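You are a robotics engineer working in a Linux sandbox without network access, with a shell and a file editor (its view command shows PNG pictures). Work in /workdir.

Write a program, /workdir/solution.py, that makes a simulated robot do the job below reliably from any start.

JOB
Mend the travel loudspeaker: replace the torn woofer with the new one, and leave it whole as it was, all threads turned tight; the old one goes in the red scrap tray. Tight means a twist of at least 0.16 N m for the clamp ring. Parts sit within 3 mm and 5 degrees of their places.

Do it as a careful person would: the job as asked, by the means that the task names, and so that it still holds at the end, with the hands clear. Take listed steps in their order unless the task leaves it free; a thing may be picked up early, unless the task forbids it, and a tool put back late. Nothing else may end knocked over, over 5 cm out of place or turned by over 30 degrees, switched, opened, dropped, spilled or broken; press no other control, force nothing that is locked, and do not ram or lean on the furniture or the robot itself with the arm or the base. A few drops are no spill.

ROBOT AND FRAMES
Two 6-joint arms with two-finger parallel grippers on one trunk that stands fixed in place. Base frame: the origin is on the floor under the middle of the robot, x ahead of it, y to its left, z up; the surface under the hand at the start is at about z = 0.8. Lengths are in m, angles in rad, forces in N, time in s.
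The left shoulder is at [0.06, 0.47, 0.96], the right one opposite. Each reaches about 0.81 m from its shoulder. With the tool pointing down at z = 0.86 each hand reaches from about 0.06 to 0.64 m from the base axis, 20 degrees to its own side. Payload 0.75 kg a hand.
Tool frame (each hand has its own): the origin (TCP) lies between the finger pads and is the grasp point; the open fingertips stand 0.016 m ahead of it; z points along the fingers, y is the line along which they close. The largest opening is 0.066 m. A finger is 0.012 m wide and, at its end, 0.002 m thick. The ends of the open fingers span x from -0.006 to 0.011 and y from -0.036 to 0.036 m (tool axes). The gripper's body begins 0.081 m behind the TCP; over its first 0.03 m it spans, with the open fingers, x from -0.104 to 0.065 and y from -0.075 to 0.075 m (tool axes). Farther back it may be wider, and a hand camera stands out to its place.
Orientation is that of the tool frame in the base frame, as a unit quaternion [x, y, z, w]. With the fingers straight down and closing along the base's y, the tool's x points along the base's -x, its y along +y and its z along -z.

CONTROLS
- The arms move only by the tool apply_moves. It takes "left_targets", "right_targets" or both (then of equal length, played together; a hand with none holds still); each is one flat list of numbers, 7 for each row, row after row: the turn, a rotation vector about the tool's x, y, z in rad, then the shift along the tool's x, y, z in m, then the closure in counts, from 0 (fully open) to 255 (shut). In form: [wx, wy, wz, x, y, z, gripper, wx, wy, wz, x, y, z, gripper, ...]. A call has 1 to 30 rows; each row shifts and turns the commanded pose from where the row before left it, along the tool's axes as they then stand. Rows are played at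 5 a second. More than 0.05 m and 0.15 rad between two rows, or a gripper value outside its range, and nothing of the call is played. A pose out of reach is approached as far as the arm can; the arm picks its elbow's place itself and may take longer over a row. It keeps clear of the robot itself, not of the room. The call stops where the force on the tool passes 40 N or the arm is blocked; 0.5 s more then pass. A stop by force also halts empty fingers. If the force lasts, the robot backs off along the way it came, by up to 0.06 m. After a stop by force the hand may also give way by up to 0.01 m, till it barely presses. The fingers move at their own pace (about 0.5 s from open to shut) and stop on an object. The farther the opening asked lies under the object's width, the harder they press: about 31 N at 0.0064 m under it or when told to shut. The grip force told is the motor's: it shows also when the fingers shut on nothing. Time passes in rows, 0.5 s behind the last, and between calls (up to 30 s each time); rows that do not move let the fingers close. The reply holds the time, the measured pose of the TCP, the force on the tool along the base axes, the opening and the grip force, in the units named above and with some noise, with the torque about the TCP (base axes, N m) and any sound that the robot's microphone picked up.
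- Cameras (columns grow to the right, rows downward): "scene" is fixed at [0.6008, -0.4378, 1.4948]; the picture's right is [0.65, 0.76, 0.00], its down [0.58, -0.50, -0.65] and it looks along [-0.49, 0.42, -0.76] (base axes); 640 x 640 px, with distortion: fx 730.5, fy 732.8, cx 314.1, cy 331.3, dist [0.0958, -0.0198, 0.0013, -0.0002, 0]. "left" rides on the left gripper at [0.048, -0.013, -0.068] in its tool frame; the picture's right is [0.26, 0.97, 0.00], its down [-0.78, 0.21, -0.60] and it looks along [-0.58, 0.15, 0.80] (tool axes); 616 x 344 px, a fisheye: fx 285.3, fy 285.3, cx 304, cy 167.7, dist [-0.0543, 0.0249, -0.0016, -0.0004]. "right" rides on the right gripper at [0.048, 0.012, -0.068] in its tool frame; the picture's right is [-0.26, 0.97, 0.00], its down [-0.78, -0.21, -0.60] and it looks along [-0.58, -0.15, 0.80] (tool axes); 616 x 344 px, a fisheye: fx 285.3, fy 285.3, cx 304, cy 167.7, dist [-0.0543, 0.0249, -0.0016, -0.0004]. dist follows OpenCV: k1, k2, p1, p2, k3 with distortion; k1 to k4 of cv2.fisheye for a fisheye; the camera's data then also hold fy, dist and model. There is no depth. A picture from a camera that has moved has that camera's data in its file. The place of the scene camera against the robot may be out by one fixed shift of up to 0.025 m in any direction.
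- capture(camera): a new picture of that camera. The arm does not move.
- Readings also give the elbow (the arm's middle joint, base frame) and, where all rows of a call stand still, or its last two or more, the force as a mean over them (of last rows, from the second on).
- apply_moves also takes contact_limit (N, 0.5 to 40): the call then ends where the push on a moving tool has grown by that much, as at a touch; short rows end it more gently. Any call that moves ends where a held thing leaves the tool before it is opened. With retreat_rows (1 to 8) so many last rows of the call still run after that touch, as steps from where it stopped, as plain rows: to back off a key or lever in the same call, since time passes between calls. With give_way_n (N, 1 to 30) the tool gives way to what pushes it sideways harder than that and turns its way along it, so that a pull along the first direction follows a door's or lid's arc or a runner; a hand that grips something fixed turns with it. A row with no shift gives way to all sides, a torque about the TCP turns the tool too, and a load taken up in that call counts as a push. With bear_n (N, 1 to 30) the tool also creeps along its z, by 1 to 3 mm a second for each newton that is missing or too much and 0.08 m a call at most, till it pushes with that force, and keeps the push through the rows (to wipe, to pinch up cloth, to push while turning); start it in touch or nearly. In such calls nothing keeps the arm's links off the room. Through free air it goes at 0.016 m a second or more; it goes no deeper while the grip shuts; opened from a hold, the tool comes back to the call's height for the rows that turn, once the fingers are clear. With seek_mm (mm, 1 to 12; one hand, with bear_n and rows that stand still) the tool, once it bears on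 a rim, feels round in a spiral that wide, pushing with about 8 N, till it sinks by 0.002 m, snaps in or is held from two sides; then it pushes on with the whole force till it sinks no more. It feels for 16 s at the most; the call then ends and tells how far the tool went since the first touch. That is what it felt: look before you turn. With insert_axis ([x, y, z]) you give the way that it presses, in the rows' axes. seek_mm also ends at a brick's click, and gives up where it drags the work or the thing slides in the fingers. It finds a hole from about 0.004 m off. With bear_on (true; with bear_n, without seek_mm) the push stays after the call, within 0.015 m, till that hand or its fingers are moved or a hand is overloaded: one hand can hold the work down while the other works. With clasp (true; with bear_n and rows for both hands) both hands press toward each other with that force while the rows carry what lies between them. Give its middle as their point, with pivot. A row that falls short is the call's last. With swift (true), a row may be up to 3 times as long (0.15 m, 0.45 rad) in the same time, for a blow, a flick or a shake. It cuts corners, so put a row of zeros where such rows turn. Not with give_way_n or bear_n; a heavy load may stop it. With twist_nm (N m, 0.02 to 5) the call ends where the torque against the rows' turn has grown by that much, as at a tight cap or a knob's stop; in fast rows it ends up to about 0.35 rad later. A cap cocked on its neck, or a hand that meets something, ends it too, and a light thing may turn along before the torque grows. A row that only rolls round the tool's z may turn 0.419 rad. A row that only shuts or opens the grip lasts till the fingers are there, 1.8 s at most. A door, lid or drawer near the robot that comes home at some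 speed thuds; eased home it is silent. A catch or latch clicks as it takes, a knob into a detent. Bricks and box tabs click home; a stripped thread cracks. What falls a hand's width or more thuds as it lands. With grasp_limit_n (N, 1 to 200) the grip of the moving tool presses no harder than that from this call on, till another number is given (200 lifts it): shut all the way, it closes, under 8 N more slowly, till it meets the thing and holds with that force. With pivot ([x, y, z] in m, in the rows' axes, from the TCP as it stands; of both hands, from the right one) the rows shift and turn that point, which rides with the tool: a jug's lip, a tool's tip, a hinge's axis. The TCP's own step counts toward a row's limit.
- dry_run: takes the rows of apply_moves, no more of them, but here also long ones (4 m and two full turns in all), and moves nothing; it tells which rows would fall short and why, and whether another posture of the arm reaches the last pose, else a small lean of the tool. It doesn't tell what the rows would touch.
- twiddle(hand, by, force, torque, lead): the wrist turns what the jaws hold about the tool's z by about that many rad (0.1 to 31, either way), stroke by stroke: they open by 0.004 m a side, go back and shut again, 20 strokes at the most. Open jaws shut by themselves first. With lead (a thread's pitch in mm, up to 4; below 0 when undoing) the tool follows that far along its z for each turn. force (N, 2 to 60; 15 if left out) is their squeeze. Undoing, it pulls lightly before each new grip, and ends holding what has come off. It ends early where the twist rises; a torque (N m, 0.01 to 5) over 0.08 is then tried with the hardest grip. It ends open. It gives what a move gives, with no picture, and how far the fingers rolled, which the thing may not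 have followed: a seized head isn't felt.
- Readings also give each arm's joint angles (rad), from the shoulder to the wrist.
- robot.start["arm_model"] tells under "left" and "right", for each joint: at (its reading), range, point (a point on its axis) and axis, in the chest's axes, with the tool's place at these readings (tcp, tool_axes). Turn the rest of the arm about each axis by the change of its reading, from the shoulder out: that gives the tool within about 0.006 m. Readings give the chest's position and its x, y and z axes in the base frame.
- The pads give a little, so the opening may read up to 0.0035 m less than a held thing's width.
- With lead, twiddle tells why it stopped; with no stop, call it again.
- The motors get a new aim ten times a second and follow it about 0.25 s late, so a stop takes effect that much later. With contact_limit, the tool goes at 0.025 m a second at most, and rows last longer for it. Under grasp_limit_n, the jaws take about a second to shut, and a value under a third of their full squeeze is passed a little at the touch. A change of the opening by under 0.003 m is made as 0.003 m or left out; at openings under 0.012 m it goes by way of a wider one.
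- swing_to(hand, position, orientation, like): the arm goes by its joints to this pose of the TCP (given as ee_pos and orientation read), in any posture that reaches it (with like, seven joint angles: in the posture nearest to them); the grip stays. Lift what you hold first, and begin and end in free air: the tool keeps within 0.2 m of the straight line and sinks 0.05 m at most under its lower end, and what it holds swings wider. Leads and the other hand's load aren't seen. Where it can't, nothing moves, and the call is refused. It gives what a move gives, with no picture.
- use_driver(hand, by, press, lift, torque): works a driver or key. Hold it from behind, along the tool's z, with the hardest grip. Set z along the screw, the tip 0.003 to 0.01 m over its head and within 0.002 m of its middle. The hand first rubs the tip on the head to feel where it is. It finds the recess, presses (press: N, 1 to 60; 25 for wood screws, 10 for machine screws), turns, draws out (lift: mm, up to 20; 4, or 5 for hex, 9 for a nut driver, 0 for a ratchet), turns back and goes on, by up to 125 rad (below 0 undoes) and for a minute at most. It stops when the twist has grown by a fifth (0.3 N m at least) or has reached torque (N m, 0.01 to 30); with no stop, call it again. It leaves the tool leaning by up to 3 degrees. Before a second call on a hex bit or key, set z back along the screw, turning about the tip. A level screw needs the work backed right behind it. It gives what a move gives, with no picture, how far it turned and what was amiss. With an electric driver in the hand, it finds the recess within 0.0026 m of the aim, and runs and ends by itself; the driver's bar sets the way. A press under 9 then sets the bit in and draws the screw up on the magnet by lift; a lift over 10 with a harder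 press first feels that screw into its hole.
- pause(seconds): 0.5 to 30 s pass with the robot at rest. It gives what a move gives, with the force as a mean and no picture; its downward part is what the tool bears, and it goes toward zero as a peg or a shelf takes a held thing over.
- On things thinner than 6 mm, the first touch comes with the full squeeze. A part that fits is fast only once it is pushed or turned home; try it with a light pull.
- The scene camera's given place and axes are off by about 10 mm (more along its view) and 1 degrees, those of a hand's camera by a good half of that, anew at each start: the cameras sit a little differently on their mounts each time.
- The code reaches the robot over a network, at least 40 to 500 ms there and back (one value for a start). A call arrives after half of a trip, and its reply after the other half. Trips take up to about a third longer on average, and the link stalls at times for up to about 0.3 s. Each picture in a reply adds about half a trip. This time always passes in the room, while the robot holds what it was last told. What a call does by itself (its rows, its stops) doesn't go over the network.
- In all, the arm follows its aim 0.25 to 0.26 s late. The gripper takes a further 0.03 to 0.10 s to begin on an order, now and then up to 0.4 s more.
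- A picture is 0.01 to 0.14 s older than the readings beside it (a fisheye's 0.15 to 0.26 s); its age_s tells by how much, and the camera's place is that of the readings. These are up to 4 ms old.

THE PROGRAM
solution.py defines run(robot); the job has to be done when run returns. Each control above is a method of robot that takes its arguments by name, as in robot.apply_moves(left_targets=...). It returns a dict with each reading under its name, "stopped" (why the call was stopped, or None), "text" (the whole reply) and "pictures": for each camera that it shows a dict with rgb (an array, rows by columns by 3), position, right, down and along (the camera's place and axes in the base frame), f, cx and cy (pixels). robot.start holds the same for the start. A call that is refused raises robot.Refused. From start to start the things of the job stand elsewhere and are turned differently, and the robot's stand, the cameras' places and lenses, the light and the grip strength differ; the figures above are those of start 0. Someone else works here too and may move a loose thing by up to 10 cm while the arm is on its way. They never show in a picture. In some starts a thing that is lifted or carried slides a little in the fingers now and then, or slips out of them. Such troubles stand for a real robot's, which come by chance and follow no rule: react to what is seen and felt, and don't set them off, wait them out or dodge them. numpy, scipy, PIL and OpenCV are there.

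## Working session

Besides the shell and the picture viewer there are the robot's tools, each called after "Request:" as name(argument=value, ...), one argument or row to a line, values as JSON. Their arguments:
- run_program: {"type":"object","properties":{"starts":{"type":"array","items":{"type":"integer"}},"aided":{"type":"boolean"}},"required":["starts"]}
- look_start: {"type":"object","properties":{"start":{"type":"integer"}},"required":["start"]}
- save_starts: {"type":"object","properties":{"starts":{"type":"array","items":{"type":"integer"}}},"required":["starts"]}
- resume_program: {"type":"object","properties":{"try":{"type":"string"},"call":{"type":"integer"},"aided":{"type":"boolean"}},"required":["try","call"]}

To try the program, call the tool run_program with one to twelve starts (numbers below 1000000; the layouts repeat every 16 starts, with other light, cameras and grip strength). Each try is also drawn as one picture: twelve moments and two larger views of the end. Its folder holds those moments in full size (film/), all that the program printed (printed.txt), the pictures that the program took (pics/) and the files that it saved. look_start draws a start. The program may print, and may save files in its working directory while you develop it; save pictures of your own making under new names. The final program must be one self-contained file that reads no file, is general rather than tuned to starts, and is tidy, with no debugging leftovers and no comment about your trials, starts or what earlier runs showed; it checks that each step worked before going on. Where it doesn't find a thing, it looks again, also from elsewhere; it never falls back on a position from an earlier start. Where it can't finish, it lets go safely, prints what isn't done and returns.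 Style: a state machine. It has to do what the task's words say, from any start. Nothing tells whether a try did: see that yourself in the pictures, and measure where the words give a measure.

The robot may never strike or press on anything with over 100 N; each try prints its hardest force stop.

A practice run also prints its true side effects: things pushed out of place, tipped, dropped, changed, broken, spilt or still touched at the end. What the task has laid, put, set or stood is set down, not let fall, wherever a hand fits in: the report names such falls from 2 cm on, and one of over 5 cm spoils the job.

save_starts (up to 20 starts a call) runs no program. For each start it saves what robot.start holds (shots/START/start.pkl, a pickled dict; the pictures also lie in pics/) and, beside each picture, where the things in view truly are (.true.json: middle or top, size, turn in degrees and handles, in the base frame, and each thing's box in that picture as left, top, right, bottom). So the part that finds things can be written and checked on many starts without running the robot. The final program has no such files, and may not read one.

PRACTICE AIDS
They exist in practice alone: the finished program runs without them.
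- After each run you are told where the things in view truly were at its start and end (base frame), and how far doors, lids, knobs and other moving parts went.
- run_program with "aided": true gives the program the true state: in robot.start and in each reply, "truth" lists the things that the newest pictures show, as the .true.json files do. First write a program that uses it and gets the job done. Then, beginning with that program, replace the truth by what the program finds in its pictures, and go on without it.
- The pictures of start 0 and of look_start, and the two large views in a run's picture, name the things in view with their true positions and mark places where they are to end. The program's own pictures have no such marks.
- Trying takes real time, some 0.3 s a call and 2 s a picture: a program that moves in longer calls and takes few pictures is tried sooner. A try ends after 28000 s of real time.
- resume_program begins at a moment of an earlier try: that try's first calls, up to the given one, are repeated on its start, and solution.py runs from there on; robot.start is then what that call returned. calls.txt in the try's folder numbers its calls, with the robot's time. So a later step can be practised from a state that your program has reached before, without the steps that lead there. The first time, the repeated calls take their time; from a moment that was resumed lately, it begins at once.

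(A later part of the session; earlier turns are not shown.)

```bash
cd /workdir; cat dev/src/20_vision* dev/src/45_space*
```

```text
# ---------------------------------------------------------------- pictures

class View:
    """One picture, with the pose of its camera."""

    def __init__(self, picture, frame=None):
        self.rgb = np.asarray(picture["rgb"], np.float32)
        self.focal = np.array([picture["f"], picture.get("fy", picture["f"])])
        self.centre = np.array([picture["cx"], picture["cy"]])
        self.dist = np.array(picture.get("dist", np.zeros(5)), float)
        self.fisheye = picture.get("model") == "fisheye"
        if frame is None:
            u, _, v = np.linalg.svd(np.array([picture["right"], picture["down"], picture["along"]]).T)
            frame = pose(picture["position"], u @ v)
        self.frame = frame

    def pixels(self, points):
        local = (points - self.frame[:3, 3]) @ self.frame[:3, :3]
        k, flat = self.dist, local[..., :2]
        if self.fisheye:
            radius = np.hypot(flat[..., 0], flat[..., 1]) + 1e-12
            angle = np.minimum(np.arctan2(radius, local[..., 2]), 1.6)
            a2 = angle * angle
            plane = flat * (angle * (1 + a2 * (k[0] + a2 * (k[1] + a2 * (k[2] + a2 * k[3])))) / radius)[..., None]
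        else:
            a, b = np.moveaxis(np.clip(flat / np.maximum(local[..., 2:], 1e-3), -1, 1), -1, 0)
            r2 = a * a + b * b
            scale = 1 + r2 * (k[0] + r2 * (k[1] + r2 * k[4]))
            plane = np.stack([a * scale + 2 * k[2] * a * b + k[3] * (r2 + 2 * a * a),
                              b * scale + k[2] * (r2 + 2 * b * b) + 2 * k[3] * a * b], -1)
        return plane * self.focal + self.centre

    def rays(self, pixels):
        plane = (np.asarray(pixels, float) - self.centre) / self.focal
        bent = np.linalg.norm(plane, axis=-1, keepdims=True) + 1e-12
        true, k = bent, self.dist
        for _ in range(8):
            t2 = true * true
            tail = k[2] + t2 * k[3] if self.fisheye else k[4]
            true = bent / (1 + t2 * (k[0] + t2 * (k[1] + t2 * tail)))
        angle = true if self.fisheye else np.arctan(true)
        return np.concatenate([plane / bent * np.sin(angle), np.cos(angle)], -1) @ self.frame[:3, :3].T

    def on_level(self, pixels, height):
        """Where the pixels' rays meet the level plane at that height."""
        rays = self.rays(pixels)
        return self.frame[:3, 3] + rays * (height - self.frame[2, 3]) / np.minimum(rays[..., 2:], -1e-3)

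    def shows(self, pixels, margin=3):
        rows, columns = self.rgb.shape[:2]
        u, v = pixels[..., 0], pixels[..., 1]
        inside = (u > margin) & (v > margin) & (u < columns - 1 - margin) & (v < rows - 1 - margin)
        return inside & (np.hypot(u - self.centre[0], v - self.centre[1]) < 295) if self.fisheye else inside

    @cached_property
    def colour(self):
        """The picture with its colour cast taken out, scaled so that the bench top is about 1."""
        pixels = self.rgb[::3, ::3].reshape(-1, 3)
        pale = pixels[np.ptp(pixels, axis=1) < 0.25 * pixels.max(1)]
        level = np.percentile(pale.mean(1), 88)
        unclipped = pale[(pale.mean(1) > 0.7 * level) & (pale.max(1) < 250)]
        cast = np.median(unclipped / unclipped.mean(1, keepdims=True), axis=0) if len(unclipped) > 50 else 1.0
        return (self.rgb / (cast * max(level, 110.0))).astype(np.float32)

    @cached_property
    def grey(self):
        return self.colour.mean(2)

    @cached_property
    def smooth(self):
        return np.moveaxis(cv2.GaussianBlur(self.colour, (0, 0), 0.9), -1, 0)

    @cached_property
    def teal(self):
        r, g, b = self.smooth
        top = np.maximum(g, b) + 0.05
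        return ramp((np.minimum(g, b) - r) / top, 0.12, 0.24) * ramp((b - g) / top, 0.3, 0.2)

    @cached_property
    def pale(self):
        return (1 - self.teal) * ramp(self.smooth[0], 0.2, 0.4)

    def warm(self, low, high):
        """Where the hue lies between low and high, on a scale from red (0) to yellow (1)."""
        r, g, b = self.smooth
        hue = (g - b) / np.maximum(r - b, 0.02)
        return ramp((r - b) / (r + 0.06), 0.2, 0.36) * ramp(hue, low - 0.05, low + 0.05) * ramp(hue, high + 0.05, high - 0.05)

    @cached_property
    def red(self):
        return self.warm(-0.3, 0.2)

    @cached_property
    def orange(self):
        return self.warm(0.25, 0.69)

    @cached_property
    def yellow(self):
        return self.warm(0.66, 1.1)

    @cached_property
    def neutral(self):
        return ramp(np.ptp(self.smooth, axis=0) / (self.smooth.max(0) + 0.08), 0.26, 0.16)

    @cached_property
    def warmth(self):
        return self.colour[..., 0] - self.colour[..., 2]

    @cached_property
    def shade(self):
        """Brightness on a scale on which an edge is as steep in shadow as in light."""
        return 0.4 * np.log(self.grey + 0.04)


def ramp(value, zero, one):
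    return np.clip((value - zero) / (one - zero), 0, 1)


def sample(image, pixels, order=1):
    return ndimage.map_coordinates(image, [pixels[..., 1], pixels[..., 0]], order=order, cval=0.0)


def grid(*axes):
    return np.stack(np.meshgrid(*axes, indexing="ij"), -1).reshape(-1, len(axes))


def span(half, step):
    count = int(np.ceil(half / step - 1e-9))
    return np.arange(-count, count + 1) * step


def spread(xy, z, tilt, yaw):
    """Standard deviations of a pose, from metres and degrees."""
    return np.r_[xy, xy, z, np.radians([tilt, tilt, yaw])]


# ---------------------------------------------------------------- fitting outlines to edges

@dataclass
class Contour:
    """Points on an edge of a thing. Along `outward` the image `rise` steps up;
    the images `inner` and `outer` tell where the two sides look right."""
    points: np.ndarray
    along: np.ndarray
    outward: np.ndarray
    rise: np.ndarray
    inner: np.ndarray
    outer: np.ndarray
    contrast: float = 0.0       # the step that a search asks for, where the two sides alone don't tell


@dataclass
class Sighting:
    frame: np.ndarray
    covariance: np.ndarray
    support: int
    share: float


def edge_matches(view, frame, contour, reach):
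    """For each contour point that finds its edge: the point, the edge's normal and pixel."""
    points = apply(frame, contour.points)
    pixels = view.pixels(points)
    along = unit(view.pixels(points + contour.along @ frame[:3, :3].T * 1e-4) - pixels)
    normal = along[:, ::-1] * [1, -1]
    outward = view.pixels(points + contour.outward @ frame[:3, :3].T * 1e-4) - pixels
    normal *= np.sign((normal * outward).sum(1, keepdims=True))
    offsets = span(reach + 1, 0.25)
    line = pixels[:, None] + normal[:, None] * offsets[:, None]
    profile = sum(sample(contour.rise, line + along[:, None] * side) for side in (-1, 0, 1)) / 3
    step, offsets, line = profile[:, 8:] - profile[:, :-8], offsets[4:-4], line[:, 4:-4]
    score = step * view.shows(line, 4) * (1 - 0.3 * (offsets / reach) ** 2)
    score *= sample(contour.inner, line - normal[:, None] * 2.5) * sample(contour.outer, line + normal[:, None] * 2.5)
    best, rows = score.argmax(1), np.arange(len(points))
    peak = np.clip(step - 0.6 * step[rows, best, None], 0, None) * (abs(offsets - offsets[best, None]) < 1.8)
    offset = (peak * offsets).sum(1) / (peak.sum(1) + 1e-9)
    found = (score[rows, best] > 0.05) & (abs(offset) < reach - 0.6)
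    return points[found], normal[found], (pixels + normal * offset[:, None])[found], view.shows(pixels, 5).sum()


def adjust(view, frame, prior, deviation, points, normals, pixels, cutoff, bleed=0.19):
    """Robust Gauss-Newton steps that bring the points onto their pixels, along the normals.
    Bright bleeds into dark by about `bleed` pixels; how much exactly is fitted too."""
    local, extra = apply(inverse(frame), points), 0.0
    firmness = np.r_[deviation, bleed + 1e-6] ** -2.0
    for _ in range(4):
        points = apply(frame, local)
        seen = view.pixels(points)
        miss = ((pixels - seen) * normals).sum(1) + bleed - extra
        slope = np.stack([((view.pixels(points + axis * 1e-5) - seen) * normals).sum(1) / 1e-5
                          for axis in (X, Y, Z)], 1)
        rows = np.c_[slope, np.cross(points - frame[:3, 3], slope), np.ones(len(points))]
        weight = np.clip(1 - (miss / cutoff) ** 2, 0, None) ** 2 / max(0.7, cutoff / 3) ** 2
        covariance = np.linalg.inv(rows.T @ (rows * weight[:, None]) + np.diag(firmness))
        step = covariance @ (rows.T @ (weight * miss) + np.r_[gap(prior, frame), -extra] * firmness)
        frame, extra = nudge(frame, step[:6]), extra + step[6]
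    return frame, covariance[:6, :6], miss


def fit_outline(view, start, outline, deviation, reaches=(7, 5, 3.5, 2.5, 2.5), prior=None):
    """Fit the pose of a thing whose visible contours are given by outline(view, frame)."""
    frame = start
    for reach in reaches:
        matches = [edge_matches(view, frame, contour, reach) for contour in outline(view, frame)]
        points, normals, pixels = (np.concatenate([match[i] for match in matches]) for i in range(3))
        if len(points) < 12:
            return None
        frame, covariance, miss = adjust(view, frame, start if prior is None else prior, deviation,
                                         points, normals, pixels, max(1.4, 1.4 * (reach - 1.5)))
    support = int((abs(miss) < 1.1).sum())
    return Sighting(frame, covariance, support, support / max(1, sum(match[3] for match in matches)))


def search_outline(view, frames, outline, shifts, width):
    """The best of the frames, each tried at all shifts, by how right both sides of the contours look."""
    best = (-1.0, None)
    for frame in frames:
        score = 0.0
        for contour in outline(view, frame):
            points, outward = contour.points[::3], contour.outward[::3] * width
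            inner, outer = (view.pixels(apply(frame, points + side * outward) + shifts[:, None]) for side in (-1, 1))
            right = sample(contour.inner, inner, 0) * sample(contour.outer, outer, 0)
            if contour.contrast:
                right *= ramp(sample(contour.rise, outer, 0) - sample(contour.rise, inner, 0), 0, contour.contrast)
            score = score + right.sum(1)
        if score.max() > best[0]:
            best = (score.max(), shifted(frame, shifts[score.argmax()]))
    return best[1]


def behind(eye, points, frame, radius, low, high):
    """Which points a cylinder on the frame's z axis hides from the eye."""
    back = inverse(frame)
    points, eye = apply(back, points), apply(back, eye)
    ray = eye - points
    rise = np.where(abs(ray[:, 2]) < 1e-6, 1e-6, ray[:, 2])
    ends = np.sort(np.clip([(low - points[:, 2]) / rise, (high - points[:, 2]) / rise], 0, 1), axis=0)
    nearest = np.clip(-(points[:, :2] * ray[:, :2]).sum(1) / ((ray[:, :2] ** 2).sum(1) + 1e-12), *ends)
    return (ends[1] > ends[0]) & (np.linalg.norm(points[:, :2] + nearest[:, None] * ray[:, :2], axis=1) < radius)


# ---------------------------------------------------------------- the hand camera against its fingers

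# Straight edges of a finger (x, distance outward from the pad's face, z): tip, inner edge, outer ridge.
FINGER_EDGES = np.array([[[8.43, 0.01, 16.04], [-1.17, -0.14, 15.74]],
                         [[-1.15, -0.13, 16.0], [-19.76, 5.13, -35.08]],
                         [[8.48, 1.83, 16.04], [16.75, 19.78, -24.93]]]) * 1e-3
FINGER_SAMPLES = (np.linspace(0.2, 0.8, 9), np.linspace(0.04, 0.85, 30), np.linspace(0.08, 0.8, 24))
FINGER_OUTWARD = (Z, -X - Y, X + Y)


def finger_outline(opening):
    points, along, outward = [], [], []
    for mirror in ([1, 1, 1], [1, -1, 1]):
        for edge, shares, normal in zip(FINGER_EDGES, FINGER_SAMPLES, FINGER_OUTWARD):
            first, last = (edge + Y * opening / 2) * mirror
            points.append(first + shares[:, None] * (last - first))
            along.append(np.tile(unit(last - first), (len(shares), 1)))
            outward.append(np.tile(unit(normal * mirror), (len(shares), 1)))
    points, along, outward = map(np.concatenate, (points, along, outward))
    return lambda view, frame: [Contour(points, along, outward, view.grey,
                                        ramp(view.grey, 0.42, 0.25), ramp(view.grey, 0.25, 0.5))]


def find_mount(pictures, nominal, opening):
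    """The camera's pose in the tool frame, from the black fingers against changing backgrounds."""
    view = View(pictures[0], nominal)
    view.grey = np.max([View(picture, nominal).grey for picture in pictures], axis=0)
    outline = finger_outline(opening)
    tool = search_outline(view, [pose()], outline, grid(*[span(0.022, 0.0015)] * 3), 0.0015)
    tool = search_outline(view, [tool], outline, grid(*[span(0.002, 0.0005)] * 3), 0.0008)
    seen = fit_outline(view, tool, outline, spread(0.01, 0.01, 0.6, 0.6))
    return inverse(seen.frame) @ nominal if seen and seen.share > 0.7 else None


# ---------------------------------------------------------------- room for the hands

TIP = np.array([0.0037, 0.0, 0.016])
TIP_CORNERS = np.array([[-0.001, 0.0, 0.016], [0.0085, 0.0, 0.016]])
HEADINGS = np.radians(np.arange(0, 360, 15))


@dataclass
class Solid:
    """An upright block with rounded corners."""
    owner: object
    frame: np.ndarray
    half: tuple
    corner: float
    top: float

    def distance(self, points):
        """How far the points are from its outline, as seen from above."""
        local = apply(inverse(self.frame), points)[..., :2]
        return np.linalg.norm(np.maximum(abs(local) - self.half, 0), axis=-1) - self.corner


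def hand_balls(opening, camera):
    """Balls (x, y, z, radius) that cover the hand, in the tool frame; the four near the fingertips come last."""
    half = opening / 2
    body = [(0, -0.05, -0.105, 0.032), (0, 0, -0.105, 0.036), (0, 0.05, -0.105, 0.032), (0, 0, -0.155, 0.04),
            (0, 0, -0.205, 0.042), (-0.075, 0, -0.12, 0.038), (camera[0] + 0.006, camera[1], camera[2] - 0.008, 0.018)]
    finger = [(0.002, 0.016, -0.058, 0.027), (0.002, 0.009, -0.027, 0.016), (0.003, 0.004, -0.006, 0.009),
              (0.0037, 0.001, 0.011, 0.005)]
    return np.array(body + [(x, side * (half + y), z, r) for x, y, z, r in finger for side in (-1, 1)])


def arm_balls(arm, q, opening):
    tool, points, _ = arm.chain.links(q + arm.error[:6])
    balls = hand_balls(opening, arm.mount[:3, 3])
    links = np.r_[np.linspace(points[1], points[2], 5), np.linspace(points[2], points[3], 6)[1:-1]]
    centres = np.r_[links, apply(tool, balls[:, :3])] + arm.error[6:]
    return np.c_[centres, np.r_[np.full(len(links), 0.045), balls[:, 3]]]


def ball_gap(first, second):
    """The least gap between two sets of balls; either may be a stack of sets."""
    offsets = first[..., :, None, :] - second[..., None, :, :]
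    radii = first[..., :, None, 3] + second[..., None, :, 3]
    return (np.linalg.norm(offsets[..., :3], axis=-1) - radii).min((-1, -2))


def solid_gap(balls, solids):
    gaps = [np.hypot(np.maximum(solid.distance(balls[:, :3]), 0), np.maximum(balls[:, 2] - solid.top, 0)) for solid in solids]
    return (np.min(gaps, axis=0) - balls[:, 3]).min()


def lift_needed(balls, solids, floor, margin):
    """How far the balls must rise to be above the floor, and clear of the solids by the margin."""
    lift = floor + balls[:, 3] - balls[:, 2]
    for solid in solids:
        overlap = (balls[:, 3] + margin) ** 2 - np.maximum(solid.distance(balls[:, :3]), 0) ** 2
        lift = np.maximum(lift, np.where(overlap > 0, solid.top + np.sqrt(abs(overlap)) - balls[:, 2], 0))
    return max(lift.max(), 0.0)


def hand_axes(heading, lean):
    """Fingers down and closing level, their tips leaning toward the heading."""
    return about_z(heading) @ about_y(np.pi - lean)


def heading_of(tool):
    return np.arctan2(-tool[0, 1], tool[1, 1])


def lowest_corner(axes):
    return TIP_CORNERS[(TIP_CORNERS @ axes[2]).argmin()]


def grasp_pose(part, top, axes, across=0.003):
    """The tool's pose when it holds the part whose top is at `top`, `across` along the pads' width."""
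    pad = np.array([across, 0.0, TIP[2] - part.grip / 2])
    return placed(top - Z * (part.grip + (lowest_corner(axes) - pad) @ axes[2]), axes, pad)


def posture_ok(q, margin=0.1):
    return joint_room(q) > margin and q[2] > JOINT_LOW[2] + 0.3 and q[4] > 0.3 and abs(q[3]) < 1.5
```

```bash
cd /workdir; cat dev/src/30_things* dev/src/50_cell*
```

```text
# ---------------------------------------------------------------- the loudspeaker's case
# Its frame stands on the bench under the woofer's axis, with x toward the label.

CASE_ENDS = (-0.035, 0.097)
CASE_HALF_WIDTH = 0.031
CASE_CORNER = 0.0092
CASE_TOP = 0.042
CASE_BEVEL = 0.0018
CASE_FOOT = 0.005
LABEL = (0.035, 0.093, -0.008, 0.026)
CASE_MIDDLE = X * 0.031


def rounded_rim(x0, x1, half_width, corner):
    """Points round a rectangle with rounded corners, and their outward normals."""
    x0, x1, y = x0 + corner, x1 - corner, half_width - corner
    corners = np.array([[x1, y, 0], [x0, y, 0], [x0, -y, 0], [x1, -y, 0]])
    cores, normals = [], []
    for index in range(4):
        first, last = corners[index], corners[(index + 1) % 4]
        for share in np.linspace(0, 1, 8)[1:-1]:
            cores.append(first)
            normals.append(about_z((index + share) * np.pi / 2)[:, 0])
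        for share in np.linspace(0, 1, int(np.linalg.norm(last - first) / 0.0024)):
            cores.append(first + share * (last - first))
            normals.append(about_z((index + 1) * np.pi / 2)[:, 0])
    return np.array(cores) + np.array(normals) * corner, np.array(normals)


def label_rim():
    x0, x1, y0, y1 = LABEL
    corners = np.array([[x1, y1, CASE_TOP], [x0, y1, CASE_TOP], [x0, y0, CASE_TOP], [x1, y0, CASE_TOP]])
    points, normals = [], []
    for index, count in enumerate((30, 18, 30, 18)):
        first, last = corners[index], corners[(index + 1) % 4]
        points.append(first + np.linspace(0.06, 0.94, count)[:, None] * (last - first))
        normals.append(np.tile(np.cross(Z, unit(last - first)), (count, 1)))
    return np.concatenate(points), np.concatenate(normals)


def case_outline(screens=()):
    """The case's silhouette and its label's border, less what the cylinders in `screens` hide."""
    rim, rim_normals = rounded_rim(*CASE_ENDS, CASE_HALF_WIDTH, CASE_CORNER)
    label, label_normals = label_rim()

    def outline(view, frame):
        eye = apply(inverse(frame), view.frame[:3, 3])
        aside = ((eye - rim) * rim_normals).sum(1)
        slope = np.arctan2(np.maximum(-aside, 0), eye[2] - CASE_TOP)[:, None]
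        top = rim + Z * CASE_TOP + CASE_BEVEL * ((np.cos(slope) - 1) * rim_normals + (np.sin(slope) - 1) * Z)
        points = np.r_[np.where(aside[:, None] > 0, rim + Z * CASE_FOOT, top), label]
        normals = np.r_[rim_normals, label_normals]
        hidden = behind(eye, points, pose(), 0.031, CASE_TOP + 0.002, 0.065)
        for screen, radius, low, high in screens:
            hidden |= behind(eye, points, inverse(frame) @ screen, radius, low, high)
        points, normals = points[~hidden], normals[~hidden]
        return [Contour(points, np.cross(Z, normals), normals, view.colour[..., 0], view.teal, view.pale)]
    return outline


def turned_about(frame, point, yaw):
    return frame @ pose(point) @ flat_pose(0, 0, 0, yaw) @ pose(-point)


def search_case(view, guess, reach, height, yaw, screens=()):
    """Find the case within about `reach`, `height` (m) and `yaw` (rad) of the guess."""
    outline = case_outline(screens)
    frames = [turned_about(guess, CASE_MIDDLE, angle) for angle in span(yaw, 0.09)]
    shifts = grid(span(reach, 0.005), span(reach, 0.005), span(height, 0.012))
    frame = search_outline(view, frames, outline, shifts, 0.004)
    frames = [turned_about(frame, CASE_MIDDLE, angle) for angle in span(0.06, 0.03)]
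    shifts = grid(span(0.006, 0.0015), span(0.006, 0.0015), span(min(height, 0.008), 0.004))
    return search_outline(view, frames, outline, shifts, 0.0018)


def find_case(view, screens=()):
    """The case anywhere in the picture, from its teal patches."""
    patches = cv2.morphologyEx((view.teal > 0.5).astype(np.uint8), cv2.MORPH_CLOSE, np.ones((7, 7)))
    _, _, stats, centres = cv2.connectedComponentsWithStats(patches)
    found = []
    for index in 1 + np.argsort(-stats[1:, cv2.CC_STAT_AREA])[:5]:
        place = view.on_level(centres[index], TABLE + 0.03)
        if stats[index, cv2.CC_STAT_AREA] < 150 or not in_work_area(place):
            continue
        guess = flat_pose(*place[:2], TABLE) @ pose(-CASE_MIDDLE)
        start = search_case(view, guess, 0.04, 0.0, np.pi, screens)
        seen = fit_outline(view, start, case_outline(screens), spread(0.02, 0.02, 1.5, 8))
        if seen and seen.support >= 70:
            found.append(seen)
    return max(found, key=lambda seen: seen.support, default=None)


def in_work_area(place):
    return 0.12 < place[0] < 0.75 and abs(place[1]) < 0.55


# ---------------------------------------------------------------- the loose parts
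# Their frames stand at the middle of their top face.

@dataclass(frozen=True)
class Part:
    name: str
    radius: float
    height: float
    seat: float = 0.0       # the height of its top over the bench, when it is in its place
    grip: float = 0.0       # how far below its top the fingertips take it


GRILLE = Part("grille", 0.029, 0.0205, 0.0625, 0.0165)
RING = Part("clamp ring", 0.0255, 0.016, 0.059, 0.012)
TORN = Part("torn woofer", 0.02, 0.025, 0.056, 0.0055)
NEW = Part("new woofer", 0.02, 0.025, 0.056, 0.0065)
TRAY = Part("scrap tray", 0.05, 0.024)
SPEAKER = Part("loudspeaker", 0.066, CASE_TOP)
NECK = Part("neck", 0.022, 0.006, 0.048, 0.0045)
TRAY_FLOOR = 0.004
THREAD_LENGTH = 0.0045
THREAD_PITCH = 0.0015
ROUND = circle(72)


def facing(view, frame, points, normals):
    """Which points of an upright wall face the camera."""
    return ((apply(inverse(frame), view.frame[:3, 3]) - points) * normals).sum(1) > 0


def wall_outline(view, frame, rim, normals, depth, *images):
    """A wall's silhouette: its top edge on the far side, its foot on the near side."""
    points = rim - Z * depth * facing(view, frame, rim, normals)[:, None]
    return Contour(points, np.cross(Z, normals), normals, *images)


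def circle_outline(radius, depth, *images, normals=ROUND):
    return Contour(normals * radius - Z * depth, np.cross(Z, normals), normals, *images)


def ring_outline(view, frame):
    contours = [wall_outline(view, frame, ROUND * RING.radius, ROUND, 0.015, -view.warmth, view.orange, 1 - view.orange)]
    near = facing(view, frame, ROUND * 0.0172, ROUND)
    if near.any():
        contours.append(circle_outline(0.0172, 0.0, view.warmth, 1 - view.orange, view.orange, normals=ROUND[near]))
    return contours


def new_outline(view, frame):
    return [circle_outline(0.014, 0.0015, -view.warmth, view.yellow, 1 - view.yellow)]


def torn_outline(view, frame):
    return [circle_outline(0.0168, 0.0005, -view.shade, view.neutral, ramp(view.grey, 0.36, 0.26), 0.15)]


def tray_outline(view, frame):
    rim, normals = rounded_rim(-TRAY.radius, TRAY.radius, TRAY.radius, 0.008)
    return [wall_outline(view, frame, rim, normals, TRAY.height - 0.002, -view.warmth, view.red, 1 - view.red)]


OUTLINES = {RING: ring_outline, NEW: new_outline, TORN: torn_outline, TRAY: tray_outline}


def see_part(view, part, guess, reach, height=0.001, tilt=1.0):
    """The part within `reach` of the guess, at about its height (m) and tilt (degrees); or None."""
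    if part is GRILLE:
        return see_grille(view, guess, reach)
    outline, start = OUTLINES[part], guess
    turns, fine = (span(np.pi / 4, 0.13), 0.003) if part is TRAY else ([0.0], 0.0015)
    for wide, step, width in ((reach, 2.4 * fine, 1.4 * fine), (min(reach, 0.006), 0.8 * fine, fine)):
        shifts = grid(span(wide, step), span(wide, step), span(2 * height, 0.005) if height > 0.002 else [0.0])
        shifts = shifts[view.shows(view.pixels(start[:3, 3] + shifts), -20)]
        if not len(shifts):
            return None
        start = search_outline(view, [start @ flat_pose(0, 0, 0, yaw) for yaw in turns], outline, shifts, width)
        turns = np.array(turns)[abs(np.array(turns)) < 0.01]
    best = None
    for shift in np.r_[[0 * X], circle(4) * 0.003]:
        frame = shifted(start, shift)
        seen = fit_outline(view, frame, outline, spread(0.01, height, tilt, 10), prior=pose([*frame[:2, 3], guess[2, 3]], frame[:3, :3]))
        if seen and (not best or seen.support > best.support):
            best = seen
        if best and best.share > 0.8:
            break
    return best if best and best.support >= 36 and best.share > 0.55 else None


def spot_part(view, part, height):
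    """Sightings of the part anywhere in the picture, standing upright with its top at that height."""
    if part is GRILLE:
        blue = view.colour[..., 2]
        marks = cv2.blur(cv2.morphologyEx(blue, cv2.MORPH_BLACKHAT, np.ones((7, 7))) * view.neutral, (15, 15)) > 0.07
    elif part is TORN:
        marks = cv2.morphologyEx(view.grey, cv2.MORPH_BLACKHAT, np.ones((81, 81))) * view.neutral > 0.3
    else:
        marks = {RING: view.orange, NEW: view.yellow, TRAY: view.red}[part] > 0.5
    _, _, stats, centres = cv2.connectedComponentsWithStats(marks.astype(np.uint8))
    found = []
    for index in 1 + np.argsort(-stats[1:, cv2.CC_STAT_AREA])[:12]:
        place = view.on_level(centres[index], height)
        size = (part.radius * view.focal[0] / np.linalg.norm(place - view.frame[:3, 3])) ** 2 * np.pi
        if in_work_area(place) and 0.12 < stats[index, cv2.CC_STAT_AREA] / size < 3:
            found.append(see_part(view, part, pose(place), 0.8 * part.radius))
    return sorted(filter(None, found), key=lambda seen: -seen.support)


# ---------------------------------------------------------------- the grille's holes

HOLE_PITCH = 0.0042
HOLE_REACH = 5.8
SIXTH = np.exp(1j * np.pi / 3)
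LATTICE = grid(np.arange(-14, 15), np.arange(-14, 15)) @ [1, SIXTH]


def dark_spots(view):
    blue = view.rgb[..., 2]
    around = cv2.morphologyEx(blue, cv2.MORPH_CLOSE, cv2.getStructuringElement(cv2.MORPH_ELLIPSE, (11, 11)))
    depth = ndimage.gaussian_filter((around - blue) / (around + 12), 0.5)
    peaks = np.argwhere((depth == ndimage.maximum_filter(depth, 5)) & (depth > 0.22))
    spots, window = peaks[:, ::-1].astype(float), grid(span(3, 0.5), span(3, 0.5))
    window = window[np.linalg.norm(window, axis=1) <= 3]
    for _ in range(4):
        values = sample(depth, spots[:, None] + window)
        weight = np.clip(values - 0.5 * values.max(1, keepdims=True), 1e-9, None)
        spots += weight @ window / weight.sum(1, keepdims=True)
    return spots[view.shows(spots, 4)]


def number_holes(places):
    """Lattice coordinates of spots given as complex places, and which spots lie on the lattice."""
    steps = places[:, None] - places
    close = (abs(steps) > 0.55 * HOLE_PITCH) & (abs(steps) < 1.4 * HOLE_PITCH)
    order = (close * (steps / (abs(steps) + 1e-9)) ** 6).sum(1)
    order = (abs(steps) < 2.5 * HOLE_PITCH) @ order
    seed = abs(order).argmax()
    if abs(order[seed]) < 25:
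        return None
    near = abs(steps[seed]) < 2.5 * HOLE_PITCH
    guess = (places - places[seed]) / (abs(steps)[near][close[near]].mean() * np.exp(1j * np.angle(order[seed]) / 6))
    x, y = guess.real, guess.imag
    for radius in (1.9, 3.2, 5, 8, 12):
        numbers = LATTICE[abs(guess[:, None] - LATTICE).argmin(1)]
        good = (abs(guess - numbers) < 0.28) & (abs(numbers) < radius)
        terms = np.stack([x * 0 + 1, x, y] + ([x * x, x * y, y * y] if radius > 4 else []), 1)
        guess = terms @ np.linalg.lstsq(terms[good], numbers[good], rcond=None)[0]
    good = (abs(guess - numbers) < 0.2) & ((close & good).sum(1) >= 2)
    counts = (abs(numbers[good, None] - LATTICE) < HOLE_REACH).sum(0)
    if np.sort(counts)[-2] > counts.max() - 2:
        return None
    numbers = numbers - LATTICE[counts.argmax()]
    return numbers, good & (abs(numbers) < HOLE_REACH)


def see_grille(view, guess, reach=0.025):
    """The grille's pose from its holes, at the one of its six equal turns nearest the guess."""
    spots = dark_spots(view)
    back = inverse(guess)
    eye, rays = apply(back, view.frame[:3, 3]), view.rays(spots) @ back[:3, :3].T
    places = (eye + rays * eye[2] / np.maximum(-rays[:, 2:], 1e-3))[:, :2] @ [1, 1j]
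    near = abs(places) < HOLE_REACH * HOLE_PITCH + reach
    numbered = number_holes(places[near]) if near.sum() >= 40 else None
    if numbered is None:
        return None
    numbers, good = numbered
    numbers, places, spots = numbers[good], places[near][good], spots[near][good]
    scale, middle = np.polyfit(numbers, places, 1)
    numbers = numbers * np.exp(1j * (np.angle(scale) - wrap(np.angle(scale), np.pi / 3))) * HOLE_PITCH
    holes = np.repeat(np.c_[numbers.real, numbers.imag, np.zeros(len(numbers))], 2, axis=0)
    frame = guess @ flat_pose(middle.real, middle.imag, 0, wrap(np.angle(scale), np.pi / 3))
    for cutoff in (40, 4, 1.2):
        frame, covariance, miss = adjust(view, frame, frame, spread(1, 1, 90, 90), apply(frame, holes),
                                         np.tile(np.eye(2), (len(spots), 1)), np.repeat(spots, 2, axis=0), cutoff, 0.0)
    support = int((np.linalg.norm(miss.reshape(-1, 2), axis=1) < 0.7).sum())
    return Sighting(frame, covariance / 16, support, support / 121) if support >= 50 else None


# ---------------------------------------------------------------- what is known of the arms and the bench

ERROR_SPREAD = np.r_[np.radians([2.5, 1.0, 1.5, 3.5, 3.5, 3.0]), 0.004, 0.004, 0.003]
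ROBOT_BASE = Solid(None, pose(), (0.2, 0.65), 0.0, TABLE + 0.035)
MAP_STEP = 0.004
MAP_AXES = (np.arange(0.16, 0.72, MAP_STEP), np.arange(-0.52, 0.52, MAP_STEP), [TABLE])
MAP = grid(*MAP_AXES)


class Place(Enum):
    CASE = "in the speaker"
    BENCH = "on the bench"
    TRAY = "in the tray"
    HAND = "in a hand"
    UNKNOWN = "out of sight"


class Cell:
    """Where the things are, and one Kalman filter over both arms' reading errors and the case's place."""

    def __init__(self, robot):
        self.robot = robot
        self.left, self.right = self.hands = [Hand(self, name) for name in ("left", "right")]
        self.left.other, self.right.other = self.right, self.left
        self.case = None
        self.doubt = np.diag(np.r_[ERROR_SPREAD, ERROR_SPREAD, 0.02, 0.02, 0.05] ** 2)
        self.where = dict.fromkeys((SPEAKER, NEW, TRAY), Place.UNKNOWN) | dict.fromkeys((GRILLE, RING, TORN), Place.CASE)
        self.frames = {}
        self.bare = np.zeros(len(MAP), bool)

    def case_may_have_moved(self, distance):
        self.doubt[18:, 18:] += np.diag([distance, distance, distance * 8]) ** 2

    def learn(self, arm, seen):
        """Take in a sighting of the case; returns the case's pose as that arm now places it."""
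        in_tool = inverse(arm.tool()) @ seen.frame
        first = 9 * self.hands.index(arm)
        rows = np.zeros((6, 21))
        rows[:, first:first + 6] = -arm.chain.jacobian(arm.q + arm.error[:6], seen.frame[:3, 3])
        rows[:3, first + 6:first + 9] = -np.eye(3)
        rows[[0, 1, 5], [18, 19, 20]] = 1
        noise = seen.covariance + np.diag(spread(0.0005, 0.0005, 0.2, 0.25) ** 2)
        self.doubt[first:first + 9, first:first + 9] += np.diag((0.03 * ERROR_SPREAD) ** 2)
        miss = gap(seen.frame, self.case)
        if miss @ np.linalg.solve(rows @ self.doubt @ rows.T + noise, miss) > 30:
            self.case_may_have_moved(0.1)
        total = rows @ self.doubt @ rows.T + noise
        if miss @ np.linalg.solve(total, miss) < 40:
            gain = self.doubt @ rows.T @ np.linalg.inv(total)
            change = gain @ miss
            self.doubt = self.doubt - gain @ rows @ self.doubt
            self.left.error, self.right.error = self.left.error + change[:9], self.right.error + change[9:18]
            self.case = nudge(self.case, np.array([*change[18:20], 0, 0, 0, change[20]]))
        return arm.tool() @ in_tool

    def measure_case(self, view, reach, screens=()):
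        """The best sighting of the case within about `reach` of its known place, else anywhere in the view."""
        outline = case_outline(screens)
        searched = search_case(view, self.case, reach, min(reach, 0.024), 8 * reach, screens)
        fits = [fit_outline(view, self.case, outline, spread(0.004, 0.003, 1.0, 3)),
                fit_outline(view, searched, outline, spread(0.01, 0.25 * reach, 90 * reach, 6))]
        if not any(fit and fit.share > 0.55 for fit in fits):
            fits.append(find_case(view, screens))
        seen = max(filter(None, fits), key=lambda fit: fit.support, default=None)
        if not seen or seen.support < 45 or seen.share < 0.35:
            return None
        grille = see_grille(view, seen.frame @ pose(Z * GRILLE.seat), 0.012) if self.grille_seated() else None
        if grille:
            foot = grille.frame @ pose(-Z * GRILLE.seat)
            foot = foot @ flat_pose(0, 0, 0, yaw_of(inverse(foot) @ seen.frame))
            tilt = np.degrees(np.sqrt(grille.covariance[3, 3] + grille.covariance[4, 4]))
            firm = fit_outline(view, foot, outline, spread(0.0003, 0.0003, tilt, 3), (3.5, 2.5))
            if firm and firm.support > 0.8 * seen.support:
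                return firm
        return seen

    def sight_case(self, arm, view, reach=0.012, screens=()):
        """The case's pose as measured in this view, whose own pose is brought up to date."""
        seen = self.measure_case(view, reach, screens)
        if seen is None:
            self.lose(SPEAKER)
        neck = self.learn(arm, seen) @ pose(Z * NECK.seat)
        view.frame = arm.tool() @ arm.mount
        arm.sightings += 1
        return levelled(neck) @ pose(-Z * NECK.seat)

    def scene(self):
        """A view from the scene camera, set right by the case where that shows in it."""
        view = View(self.robot.capture(camera="scene")["pictures"]["scene"])
        seen = find_case(view) if self.where[SPEAKER] is Place.BENCH else None
        if seen and np.linalg.norm(gap(self.case, seen.frame)[:3]) < 0.06:
            view.frame = shifted(view.frame, gap(self.case, seen.frame)[:3])
        return view

    def lose(self, part):
        self.where[part] = Place.UNKNOWN
        raise Trouble(f"the {part.name} is not where it was")

    def grille_seated(self):
        return self.where[GRILLE] is Place.CASE and self.where[TORN] is Place.CASE

    def outermost(self):
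        """The part that covers the others in the case."""
        return next((part for part in (GRILLE, RING, TORN, NEW) if self.where[part] is Place.CASE), NECK)

    def seat(self, part):
        return self.case @ pose(Z * part.seat)

    def frame_of(self, part):
        """Where the part was last known to be, or None."""
        if part is SPEAKER:
            return self.case
        return self.seat(part) if part is NECK or self.where[part] is Place.CASE else self.frames.get(part)

    def note(self, part, frame):
        """Keep in mind that the part stands there, on the bench or in the tray."""
        if part is SPEAKER:
            self.where[part], self.case = Place.BENCH, flat_pose(*frame[:2, 3], TABLE, yaw_of(frame))
            self.case_may_have_moved(0.02)
            return
        in_tray = part is not TRAY and self.in_tray(frame[:3, 3])
        self.where[part] = Place.TRAY if in_tray else Place.BENCH
        self.frames[part] = flat_pose(*frame[:2, 3], TABLE + part.height + TRAY_FLOOR * in_tray, yaw_of(frame))

    def notice(self, view):
        """Bring the places of the tray and the new woofer up to date, where they stand in this view."""
        for part in (TRAY, NEW):
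            if self.where[part] in (Place.BENCH, Place.UNKNOWN):
                for seen in spot_part(view, part, TABLE + part.height)[:1]:
                    self.note(part, seen.frame)

    def in_tray(self, point):
        return TRAY in self.frames and abs(apply(inverse(self.frames[TRAY]), point)[:2]).max() < TRAY.radius

    def solids(self, without=()):
        found = [ROBOT_BASE]
        if self.case is not None:
            outer = self.outermost()
            half = (np.diff(CASE_ENDS)[0] / 2 - CASE_CORNER, CASE_HALF_WIDTH - CASE_CORNER)
            found += [Solid(SPEAKER, self.case @ pose(CASE_MIDDLE), half, CASE_CORNER, TABLE + CASE_TOP + 0.002),
                      Solid(SPEAKER, self.case, (0, 0), outer.radius, TABLE + outer.seat + THREAD_LENGTH * (outer is RING))]
        for part, frame in self.frames.items():
            if part is TRAY and self.where[part] is Place.BENCH:
                found += [Solid(TRAY, frame @ flat_pose(0, 0, 0, side) @ pose(X * 0.048), (0, 0.048), 0.002, frame[2, 3])
                          for side in np.arange(4) * np.pi / 2]
            elif self.where[part] in (Place.BENCH, Place.TRAY):
                found.append(Solid(part, frame, (0, 0), part.radius, frame[2, 3]))
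        return [solid for solid in found if solid.owner not in without]

    def obstacles(self, part, frame):
        """What a hand has to keep clear of, when it holds the part there."""
        return self.solids([part, SPEAKER] if apart(frame[:3, 3], self.case[:3, 3]) < 0.02 else [part])

    def map_bench(self, view):
        """Mark as bare bench what looks bright and colourless in this view."""
        pixels = view.pixels(MAP)
        sight = MAP - view.frame[:3, 3]
        near = view.shows(pixels) & (np.linalg.norm(sight, axis=1) < 3 * view.frame[2, 3] - 3 * TABLE)
        self.bare |= near & (sample(view.smooth.min(0) * view.neutral, pixels) > 0.72)

    def bare_radius(self, bare):
        """For each place of the map, how far the bench is bare all round it."""
        bare = ndimage.binary_closing(bare.reshape(len(MAP_AXES[0]), -1))
        return ndimage.distance_transform_edt(bare).ravel() * MAP_STEP

    def free_spots(self, part, hands):
        """Places where the part can be set down for these hands, the handiest first."""
        room = np.min([solid.distance(MAP) for solid in self.solids([part])], axis=0) - part.radius
        bare = self.bare_radius(self.bare) - part.radius
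        cost = apart(MAP, self.case[:3, 3]) + 3 * np.maximum(0.035 - room, 0) + 3 * np.maximum(0.02 - bare, 0)
        for hand in hands:
            cost += 2 * np.maximum(hand.stretch(MAP) - 0.53, 0)
        cost[(room < 0.015) | (bare < 0.004)] = np.inf
        while np.isfinite(cost.min()):
            spot = MAP[cost.argmin()]
            cost[apart(MAP, spot) < 0.02] = np.inf
            if not self.in_tray(spot):
                yield pose(spot + Z * part.height)
```

```bash
cd /workdir; cat dev/src/60_hands*; cat dev/footer.py dev/build.sh
```

```text
# ---------------------------------------------------------------- the hands among the things

PARKED = np.array([0.0, -0.35, 2.0, 0.0, 1.3, 0.0])
FREE_HEIGHT = TABLE + 0.085         # an empty hand travels above everything on the near part of the bench
CARRY_HEIGHT = TABLE + 0.035        # a part is carried low, and raised only over what is in its way
LEANS = np.radians([0, -10, 10, -20, 20, -30, 30])
FULL_LEANS = np.radians([0, -15, 15, -30, 30, -45, 45])


@dataclass
class Stance:
    """A pose that a hand can take up, and how awkward it is."""
    hand: "Hand"
    tool: np.ndarray
    q: np.ndarray
    balls: np.ndarray
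    cost: float


def easiest(stances):
    return min(filter(None, stances), key=lambda stance: stance.cost, default=None)


def turns_of(frame, count=12):
    return [frame @ flat_pose(0, 0, 0, 2 * np.pi * index / count) for index in range(count)]


class Hand(Arm):
    """An arm that finds its way among the things, and takes and places them by sight."""

    def __init__(self, cell, name):
        super().__init__(cell.robot, name, cell.robot.start)
        self.cell = cell
        self.sightings = 0
        self.part = None
        self.held = None        # the held part's frame in the tool's

    def stretch(self, point):
        return apart(point, self.chain.shoulder)

    def load(self, q=None):
        return self.tool(q) @ self.held

    # ------------------------------------------------ choosing poses

    def stance(self, tool, solids, opening=WIDEST):
        q = self.joints_for(tool)
        if not (posture_ok(q) and posture_ok(self.joints_for(shifted(tool, Z * 0.035)))):
            return None
        balls = arm_balls(self, q, opening)
        room = solid_gap(balls, solids)
        slant = np.arccos(-tool[2, :3] @ unit(TIP - self.mount[:3, 3]))
        cost = (np.arccos(-tool[2, 2]) ** 2 + 0.3 * slant ** 2 + 0.1 * abs(q[3]) + 0.01 * q[5] ** 2
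                + 25 * max(0.0, 0.015 - room) + max(0.0, 0.9 - q[2]) + max(0.0, 0.6 - q[4]))
        return Stance(self, tool, q, balls, cost) if room > 0.002 else None

    def grasps(self, part, frame, leans):
        solids = self.cell.obstacles(part, frame)
        found = [self.stance(grasp_pose(part, frame[:3, 3], hand_axes(*angles)), solids) for angles in grid(HEADINGS, leans)]
        return sorted(filter(None, found), key=lambda stance: stance.cost)

    def presses(self, spot, leans, solids):
        """Stances with the shut fingertips on the spot."""
        axes = [hand_axes(*angles) for angles in grid(HEADINGS, leans)]
        return list(filter(None, [self.stance(placed(spot, each, lowest_corner(each)), solids, 0.0) for each in axes]))

    def placing(self, part, held, targets, start):
        """The easiest stance with the part, held like that, at one of the targets; the grille rather at the first."""
        solids = self.cell.obstacles(part, targets[0])
        found = [self.stance(target @ inverse(held), solids) for target in targets]
        for index, stance in enumerate(found):
            if stance:
                stance.cost += 0.03 * abs(stance.q[5] - start[5]) + 0.5 * (part is GRILLE and index > 0)
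        return easiest(found)

    # ------------------------------------------------ getting about

    def balls(self, q):
        balls = arm_balls(self, q, self.opening)
        if self.part:
            foot = circle(8) * (self.part.radius - 0.006) - Z * (self.part.height - 0.006)
            balls = np.r_[balls, np.c_[apply(self.load(q), foot), np.full(8, 0.006)]]
        return balls

    def raised(self, q, lift):
        return q - np.eye(6)[1] * lift / max(0.15, self.stretch(self.tool(q)[:3, 3]))

    def route(self, waypoints):
        """A way through the joints, raised at the shoulder over whatever lies on it."""
        path, solids = [self.q], self.cell.solids()
        for goal in waypoints:
            distance = np.linalg.norm(gap(self.tool(goal), self.tool(path[-1]))[:3])
            count = int(max((abs(goal - path[-1]) / [1, 1, 1, 1, 1, 1.2]).max() / 0.1, distance / 0.025)) + 1
            path += list(np.linspace(path[-1], goal, count + 1)[1:])
        path = np.array(path)
        high = path.copy()
        for _ in range(2):
            floor = CARRY_HEIGHT if self.part else FREE_HEIGHT
            high = np.array([self.raised(q, lift_needed(self.balls(q), solids, floor, 0.012)) for q in high])
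        high[:, 1] = path[:, 1] - ndimage.maximum_filter1d(path[:, 1] - high[:, 1], 3)
        return [*high, path[-1]]

    def gap_to_other(self, path):
        return ball_gap(np.array([self.balls(q) for q in path]), self.other.balls(self.other.q)).min()

    def travel(self, goal):
        """Through free air to these joint readings, drawn in on the way where the other hand is near."""
        if goal is None or joint_room(goal) < 0.02:
            raise Trouble(f"the {self.name} arm can't reach its next pose")
        start_in, goal_in = (q + (PARKED - q) * [0, 0.45, 0.45, 0, 0, 0] for q in (self.q, goal))
        best = (0.004, None)
        for detour in ([], [goal_in], [start_in], [start_in, goal_in]):
            path = self.route(detour + [goal])
            if self.gap_to_other(path) > best[0] + 0.002:
                best = (self.gap_to_other(path), path)
            if best[0] > 0.03:
                break
        if best[1] is None:
            raise Trouble("the hands are in each other's way")
        self.follow(best[1], rest=1)

    def hover(self, tool, height):
        self.travel(self.joints_for(shifted(tool, Z * height)))

    def rise(self, height=0.03):
        """Straight up; where the arm is too stretched for that, by the shoulder alone."""
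        self.follow(self.line(shifted(self.tool(), Z * height), 0.005) or [self.raised(self.q, height)], rest=1)

    def park(self):
        goal = np.r_[PARKED[:5], np.clip(self.q[5], -1.5, 1.5)]
        if abs(self.q - goal).max() > 0.1:
            self.travel(goal)

    # ------------------------------------------------ looking

    def viewpoints(self, point, distance):
        """Joint readings at which the camera sees the point past the fingertips, each with the view's slant."""
        camera = self.mount[:3, 3]
        sight = unit(TIP + X * 0.008 - camera)
        for angles in grid(HEADINGS, FULL_LEANS):
            axes = hand_axes(*angles)
            q = self.joints_for(placed(point, axes, camera + sight * distance))
            if posture_ok(q, 0.15) and not lift_needed(self.balls(q), [], FREE_HEIGHT, 0.0):
                yield q, np.arccos(-(axes @ sight)[2])

    def go_to_view(self, point, distance, unlike=()):
        """Bring the camera near the point, in a posture that differs from those in `unlike`; False if out of reach."""
        def cost(choice):
            q, slant = choice
            same = sum(max(0.0, 1 - np.linalg.norm((q - used) * [1, 1, 1, 1.2, 1.2, 0.6])) for used in unlike)
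            return slant ** 2 + 0.25 * abs(q - self.q).max() + 0.1 * abs(q[3]) + 3 * same

        for farther in (1.0, 1.25, 1.6, 2.0):
            choices = list(self.viewpoints(point, distance * farther))
            if choices:
                self.other.park()
                self.travel(min(choices, key=cost)[0])
                return True
        return False

    def check_load(self, view):
        """Make sure that the part is still held, and measure how it now sits in the fingers."""
        if not self.holds(self.part):
            raise Trouble(f"the {self.part.name} has slipped from the fingers")
        seen = see_part(view, self.part, self.load(), 0.008, 0.002, 3)
        if seen:
            askew = tilt_of(seen.frame) > np.radians(1.5 if self.part is GRILLE else 4)
            self.held = inverse(self.tool()) @ (seen.frame if askew else levelled(seen.frame))

    def screens(self):
        return [(self.load(), self.part.radius + 0.002, -self.part.height - 0.001, 0.001)] if self.part else []

    def sight_case(self, reach=0.012):
        """Look at the case, and at what the hand holds; returns the case's pose and the view."""
        view = self.look()
        if self.part:
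            self.check_load(view)
        return self.cell.sight_case(self, view, reach, self.screens()), view

    def sight(self, part, reach, view=None):
        """The pose of a part that stands on the bench or in the tray, or sits in the case."""
        cell = self.cell
        if cell.where[part] is Place.CASE:
            case, view = self.sight_case(reach)
            seat = case @ pose(Z * part.seat)
            seen = None if part is TORN else see_part(view, part, seat, 0.008, 0.003, 3)
            return levelled(seen.frame) if seen else seat
        view, known = view or self.look(), cell.frames[part]
        seen = see_part(view, part, known, reach, 0.002, 2) or next(iter(spot_part(view, part, known[2, 3])), None)
        if not seen:
            cell.lose(part)
        cell.note(part, seen.frame)
        return levelled(seen.frame)

    # ------------------------------------------------ taking and placing

    def touch(self, tool):
        self.settle(shifted(tool, Z * 0.008), 0.001, 0.002, tries=4)
        self.move(shifted(tool, -Z * 0.002), step=0.003, rest=1)

    def reach_for(self, part, stance):
        """Bring the open fingers round the part; returns its pose."""
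        known, axes = self.cell.frame_of(part), stance.tool[:3, :3]
        self.hover(stance.tool, part.grip + 0.025)
        frame = self.sight(part, 0.03)
        if apart(frame[:3, 3], known[:3, 3]) > 0.02:
            raise Trouble(f"the {part.name} stands elsewhere than planned for")
        self.move(shifted(grasp_pose(part, frame[:3, 3], axes), Z * (part.grip + 0.007)), rest=1)
        above, frame = frame, self.sight(part, 0.01)
        if apart(frame[:3, 3], above[:3, 3]) > 0.008:
            raise Trouble(f"the {part.name} has moved")
        self.settle(grasp_pose(part, frame[:3, 3], axes), 0.001)
        return frame

    def clasp(self, part):
        self.grip()
        if not self.holds(part):
            raise Trouble(f"the fingers have not closed on the {part.name}")

    def take_up(self, part, held):
        self.part, self.held = part, held
        self.cell.where[part] = Place.HAND

    def pick(self, part, stance):
        self.other.park()
        frame = self.reach_for(part, stance)
        self.clasp(part)
        self.take_up(part, inverse(self.tool()) @ frame)
        self.rise()
        self.check_load(self.look())

    def holding_at(self, frame, height=0.0):
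        """The tool's pose at which the held part is that much above the frame."""
        return shifted(frame, Z * height) @ inverse(self.held)

    def bring_over(self, targets, height):
        """Carry the part above the easiest of the targets, which is returned."""
        stance = self.placing(self.part, self.held, targets, self.q)
        if stance is None:
            raise Trouble(f"the {self.name} arm can't bring the {self.part.name} to its place")
        self.hover(stance.tool, height)
        return stance.tool @ self.held

    def lower(self, frame):
        """Lower the part to the frame, and on until it bears on something."""
        self.settle(self.holding_at(frame, 0.005), 0.001, 0.002, tries=4)
        for depth in (0.006, 0.011, 0.016):
            self.move(self.holding_at(frame, -depth), step=0.003, rest=1)
            if self.load()[2, 3] > frame[2, 3] - depth + 0.0035:
                return

    def let_go(self):
        part, frame = self.part, self.load()
        self.release()
        self.part = None
        self.cell.note(part, frame)

    def put_down(self, hands, suits=lambda spot: True):
        """Set the held part down on a bare spot of the bench that is handy for these hands."""
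        part, cell = self.part, self.cell
        for spot in cell.free_spots(part, hands):
            if self.placing(part, self.held, turns_of(spot), self.q) and suits(spot):
                target = self.bring_over(turns_of(spot), CARRY_HEIGHT - TABLE)
                view = self.look()
                self.check_load(view)
                cell.notice(view)
                if min(solid.distance(spot[:3, 3]) for solid in cell.solids()) < part.radius + 0.008:
                    raise Trouble(f"the spot for the {part.name} is taken")
                self.lower(target)
                self.let_go()
                self.rise()
                return
        raise Trouble(f"there is no room to set the {part.name} down")


# ---- development logging only
import pickle as _pickle, time as _time, traceback as _tb
np.set_printoptions(precision=1, suppress=True, linewidth=220)
_U = np.array([1e3, 1e3, 1e3, 57.3, 57.3, 57.3])
_dbg = open('dbg.txt', 'w'); _LOG = []; _NOW = {'truth': {}, 'n': 0, 'pic': 0, 't': 0}
def D(*a): print(f"[{_NOW['n']} p{_NOW['pic']} t{_NOW['t']:.0f}]", *a, file=_dbg, flush=True)
def TR():
    T = _NOW['truth']
    return ' | '.join(f"{n.split()[-1 if n[0] in 'trc' and 'woofer' not in n else 0]} {np.round(np.array(T[n]['centre']) * 1e3).astype(int)} y{T[n]['yaw']:.0f} t{T[n]['tilt']}" for n in ('travel loudspeaker', 'round grille', 'clamp ring', 'torn woofer', 'new woofer') if n in T)
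class _Proxy:
    def __init__(s, r): s.r = r; s.start = r.start; s.Refused = r.Refused; s.note(r.start)
    def note(s, rep):
        if rep.get('truth'): _NOW['truth'] = {t['name']: t for t in rep['truth'] if 'centre' in t}
    def __getattr__(s, m):
        def call(**k):
            rep = getattr(s.r, m)(**k); _NOW['n'] += 1; s.note(rep); _NOW['t'] = rep.get('t', _NOW['t'])
            if m == 'capture': _NOW['pic'] += 1
            small = {a: b for a, b in rep.items() if a != 'pictures'}
            small['pictures'] = {c: {a: b for a, b in p.items() if a != 'rgb'} for c, p in rep.get('pictures', {}).items()}
            _LOG.append((m, k, small))
            odd = [l for l in rep['text'].split('\n') if not l.startswith(('left_', 'right_', 'chest', 't:', 'taken')) and 'joints allow' not in l]
            odd = [l for l in odd if not l.startswith('stops so far')]
            if odd: D('  >>', m, odd)
            return rep
        return call
_VIEWS = []
_look = Arm.look
def _look2(s):
    v = _look(s); _VIEWS.append((_NOW['pic'], s.name, v.frame, s.tool(), s.opening, _NOW['truth'])); return v
Arm.look = _look2
_learn = Cell.learn
def _learn2(s, arm, seen):
    m = gap(seen.frame, s.case); r = _learn(s, arm, seen)
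    D('learn', arm.name, seen.support, round(seen.share, 2), 'miss', m * _U, 'rest', gap(r, s.case) * _U, 'case', s.case[:2, 3] * 1e3, round(np.degrees(yaw_of(s.case)), 1), 'err', np.degrees(arm.error[:6]), arm.error[6:] * 1e3); return r
Cell.learn = _learn2
_settle = Arm.settle
def _settle2(s, tool, *a, **k):
    n = _NOW['n']; r = _settle(s, tool, *a, **k); D('settle', s.name, _NOW['n'] - n, r, gap(s.tool(), tool) * _U); return r
Arm.settle = _settle2
class _P(_pickle.Pickler):
    def persistent_id(s, o):
        if isinstance(o, _Proxy): return 'robot'
        if isinstance(o, type) and globals().get(o.__name__) is o and o.__module__ == __name__: return o.__name__
class _UP(_pickle.Unpickler):
    def persistent_load(s, k): return s.robot if k == 'robot' else globals()[k]
def CK(obj, name):
    with open(f"ck_{_NOW['n']:04d}_{name}.pkl", 'wb') as f: _P(f).dump((obj, dict(_NOW)))
def LOAD(robot):
    import base64, io
    u = _UP(io.BytesIO(base64.b64decode(_STATE))); u.robot = robot; obj, now = u.load(); _NOW.update(now); _NOW['pic'] = 0; return obj
_step = Repair.step
def _step2(s, state):
    CK(s, state.name); D('=====', state.name, TR()); _step(s, state)
Repair.step = _step2
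_print = print
def print(*a, **k):
    if 'file' not in k: D('PRINT', *a)
    _print(*a, **k)
def _run(robot):
    if '_STATE' not in globals(): return Repair(robot).run()
    r = LOAD(robot)
    if 'experiment' in globals(): return experiment(r)
    for h in r.hands: h.relax = lambda h=h: h.__dict__.pop('relax')
    r.run()
def run(robot):
    try: _run(_Proxy(robot))
    except Exception: D(_tb.format_exc()); raise
    finally: _pickle.dump((_LOG, _VIEWS), open('log.pkl', 'wb'))
#!/bin/bash
# build.sh -> final (no footer);  build.sh dbg -> with footer;  build.sh dev/eN.py -> experiment + footer;  CK=file.pkl embeds a checkpoint
cd /workdir
if [ -z "$1" ]; then cat dev/src/*.py > solution.py
elif [ "$1" = dbg ]; then cat dev/src/*.py dev/footer.py > solution.py
else cat dev/src/*.py "$@" dev/footer.py > solution.py; fi
if [ -n "$CK" ]; then echo "_STATE = '$(base64 -w0 $CK)'" >> solution.py; fi
python3 -m py_compile solution.py
```

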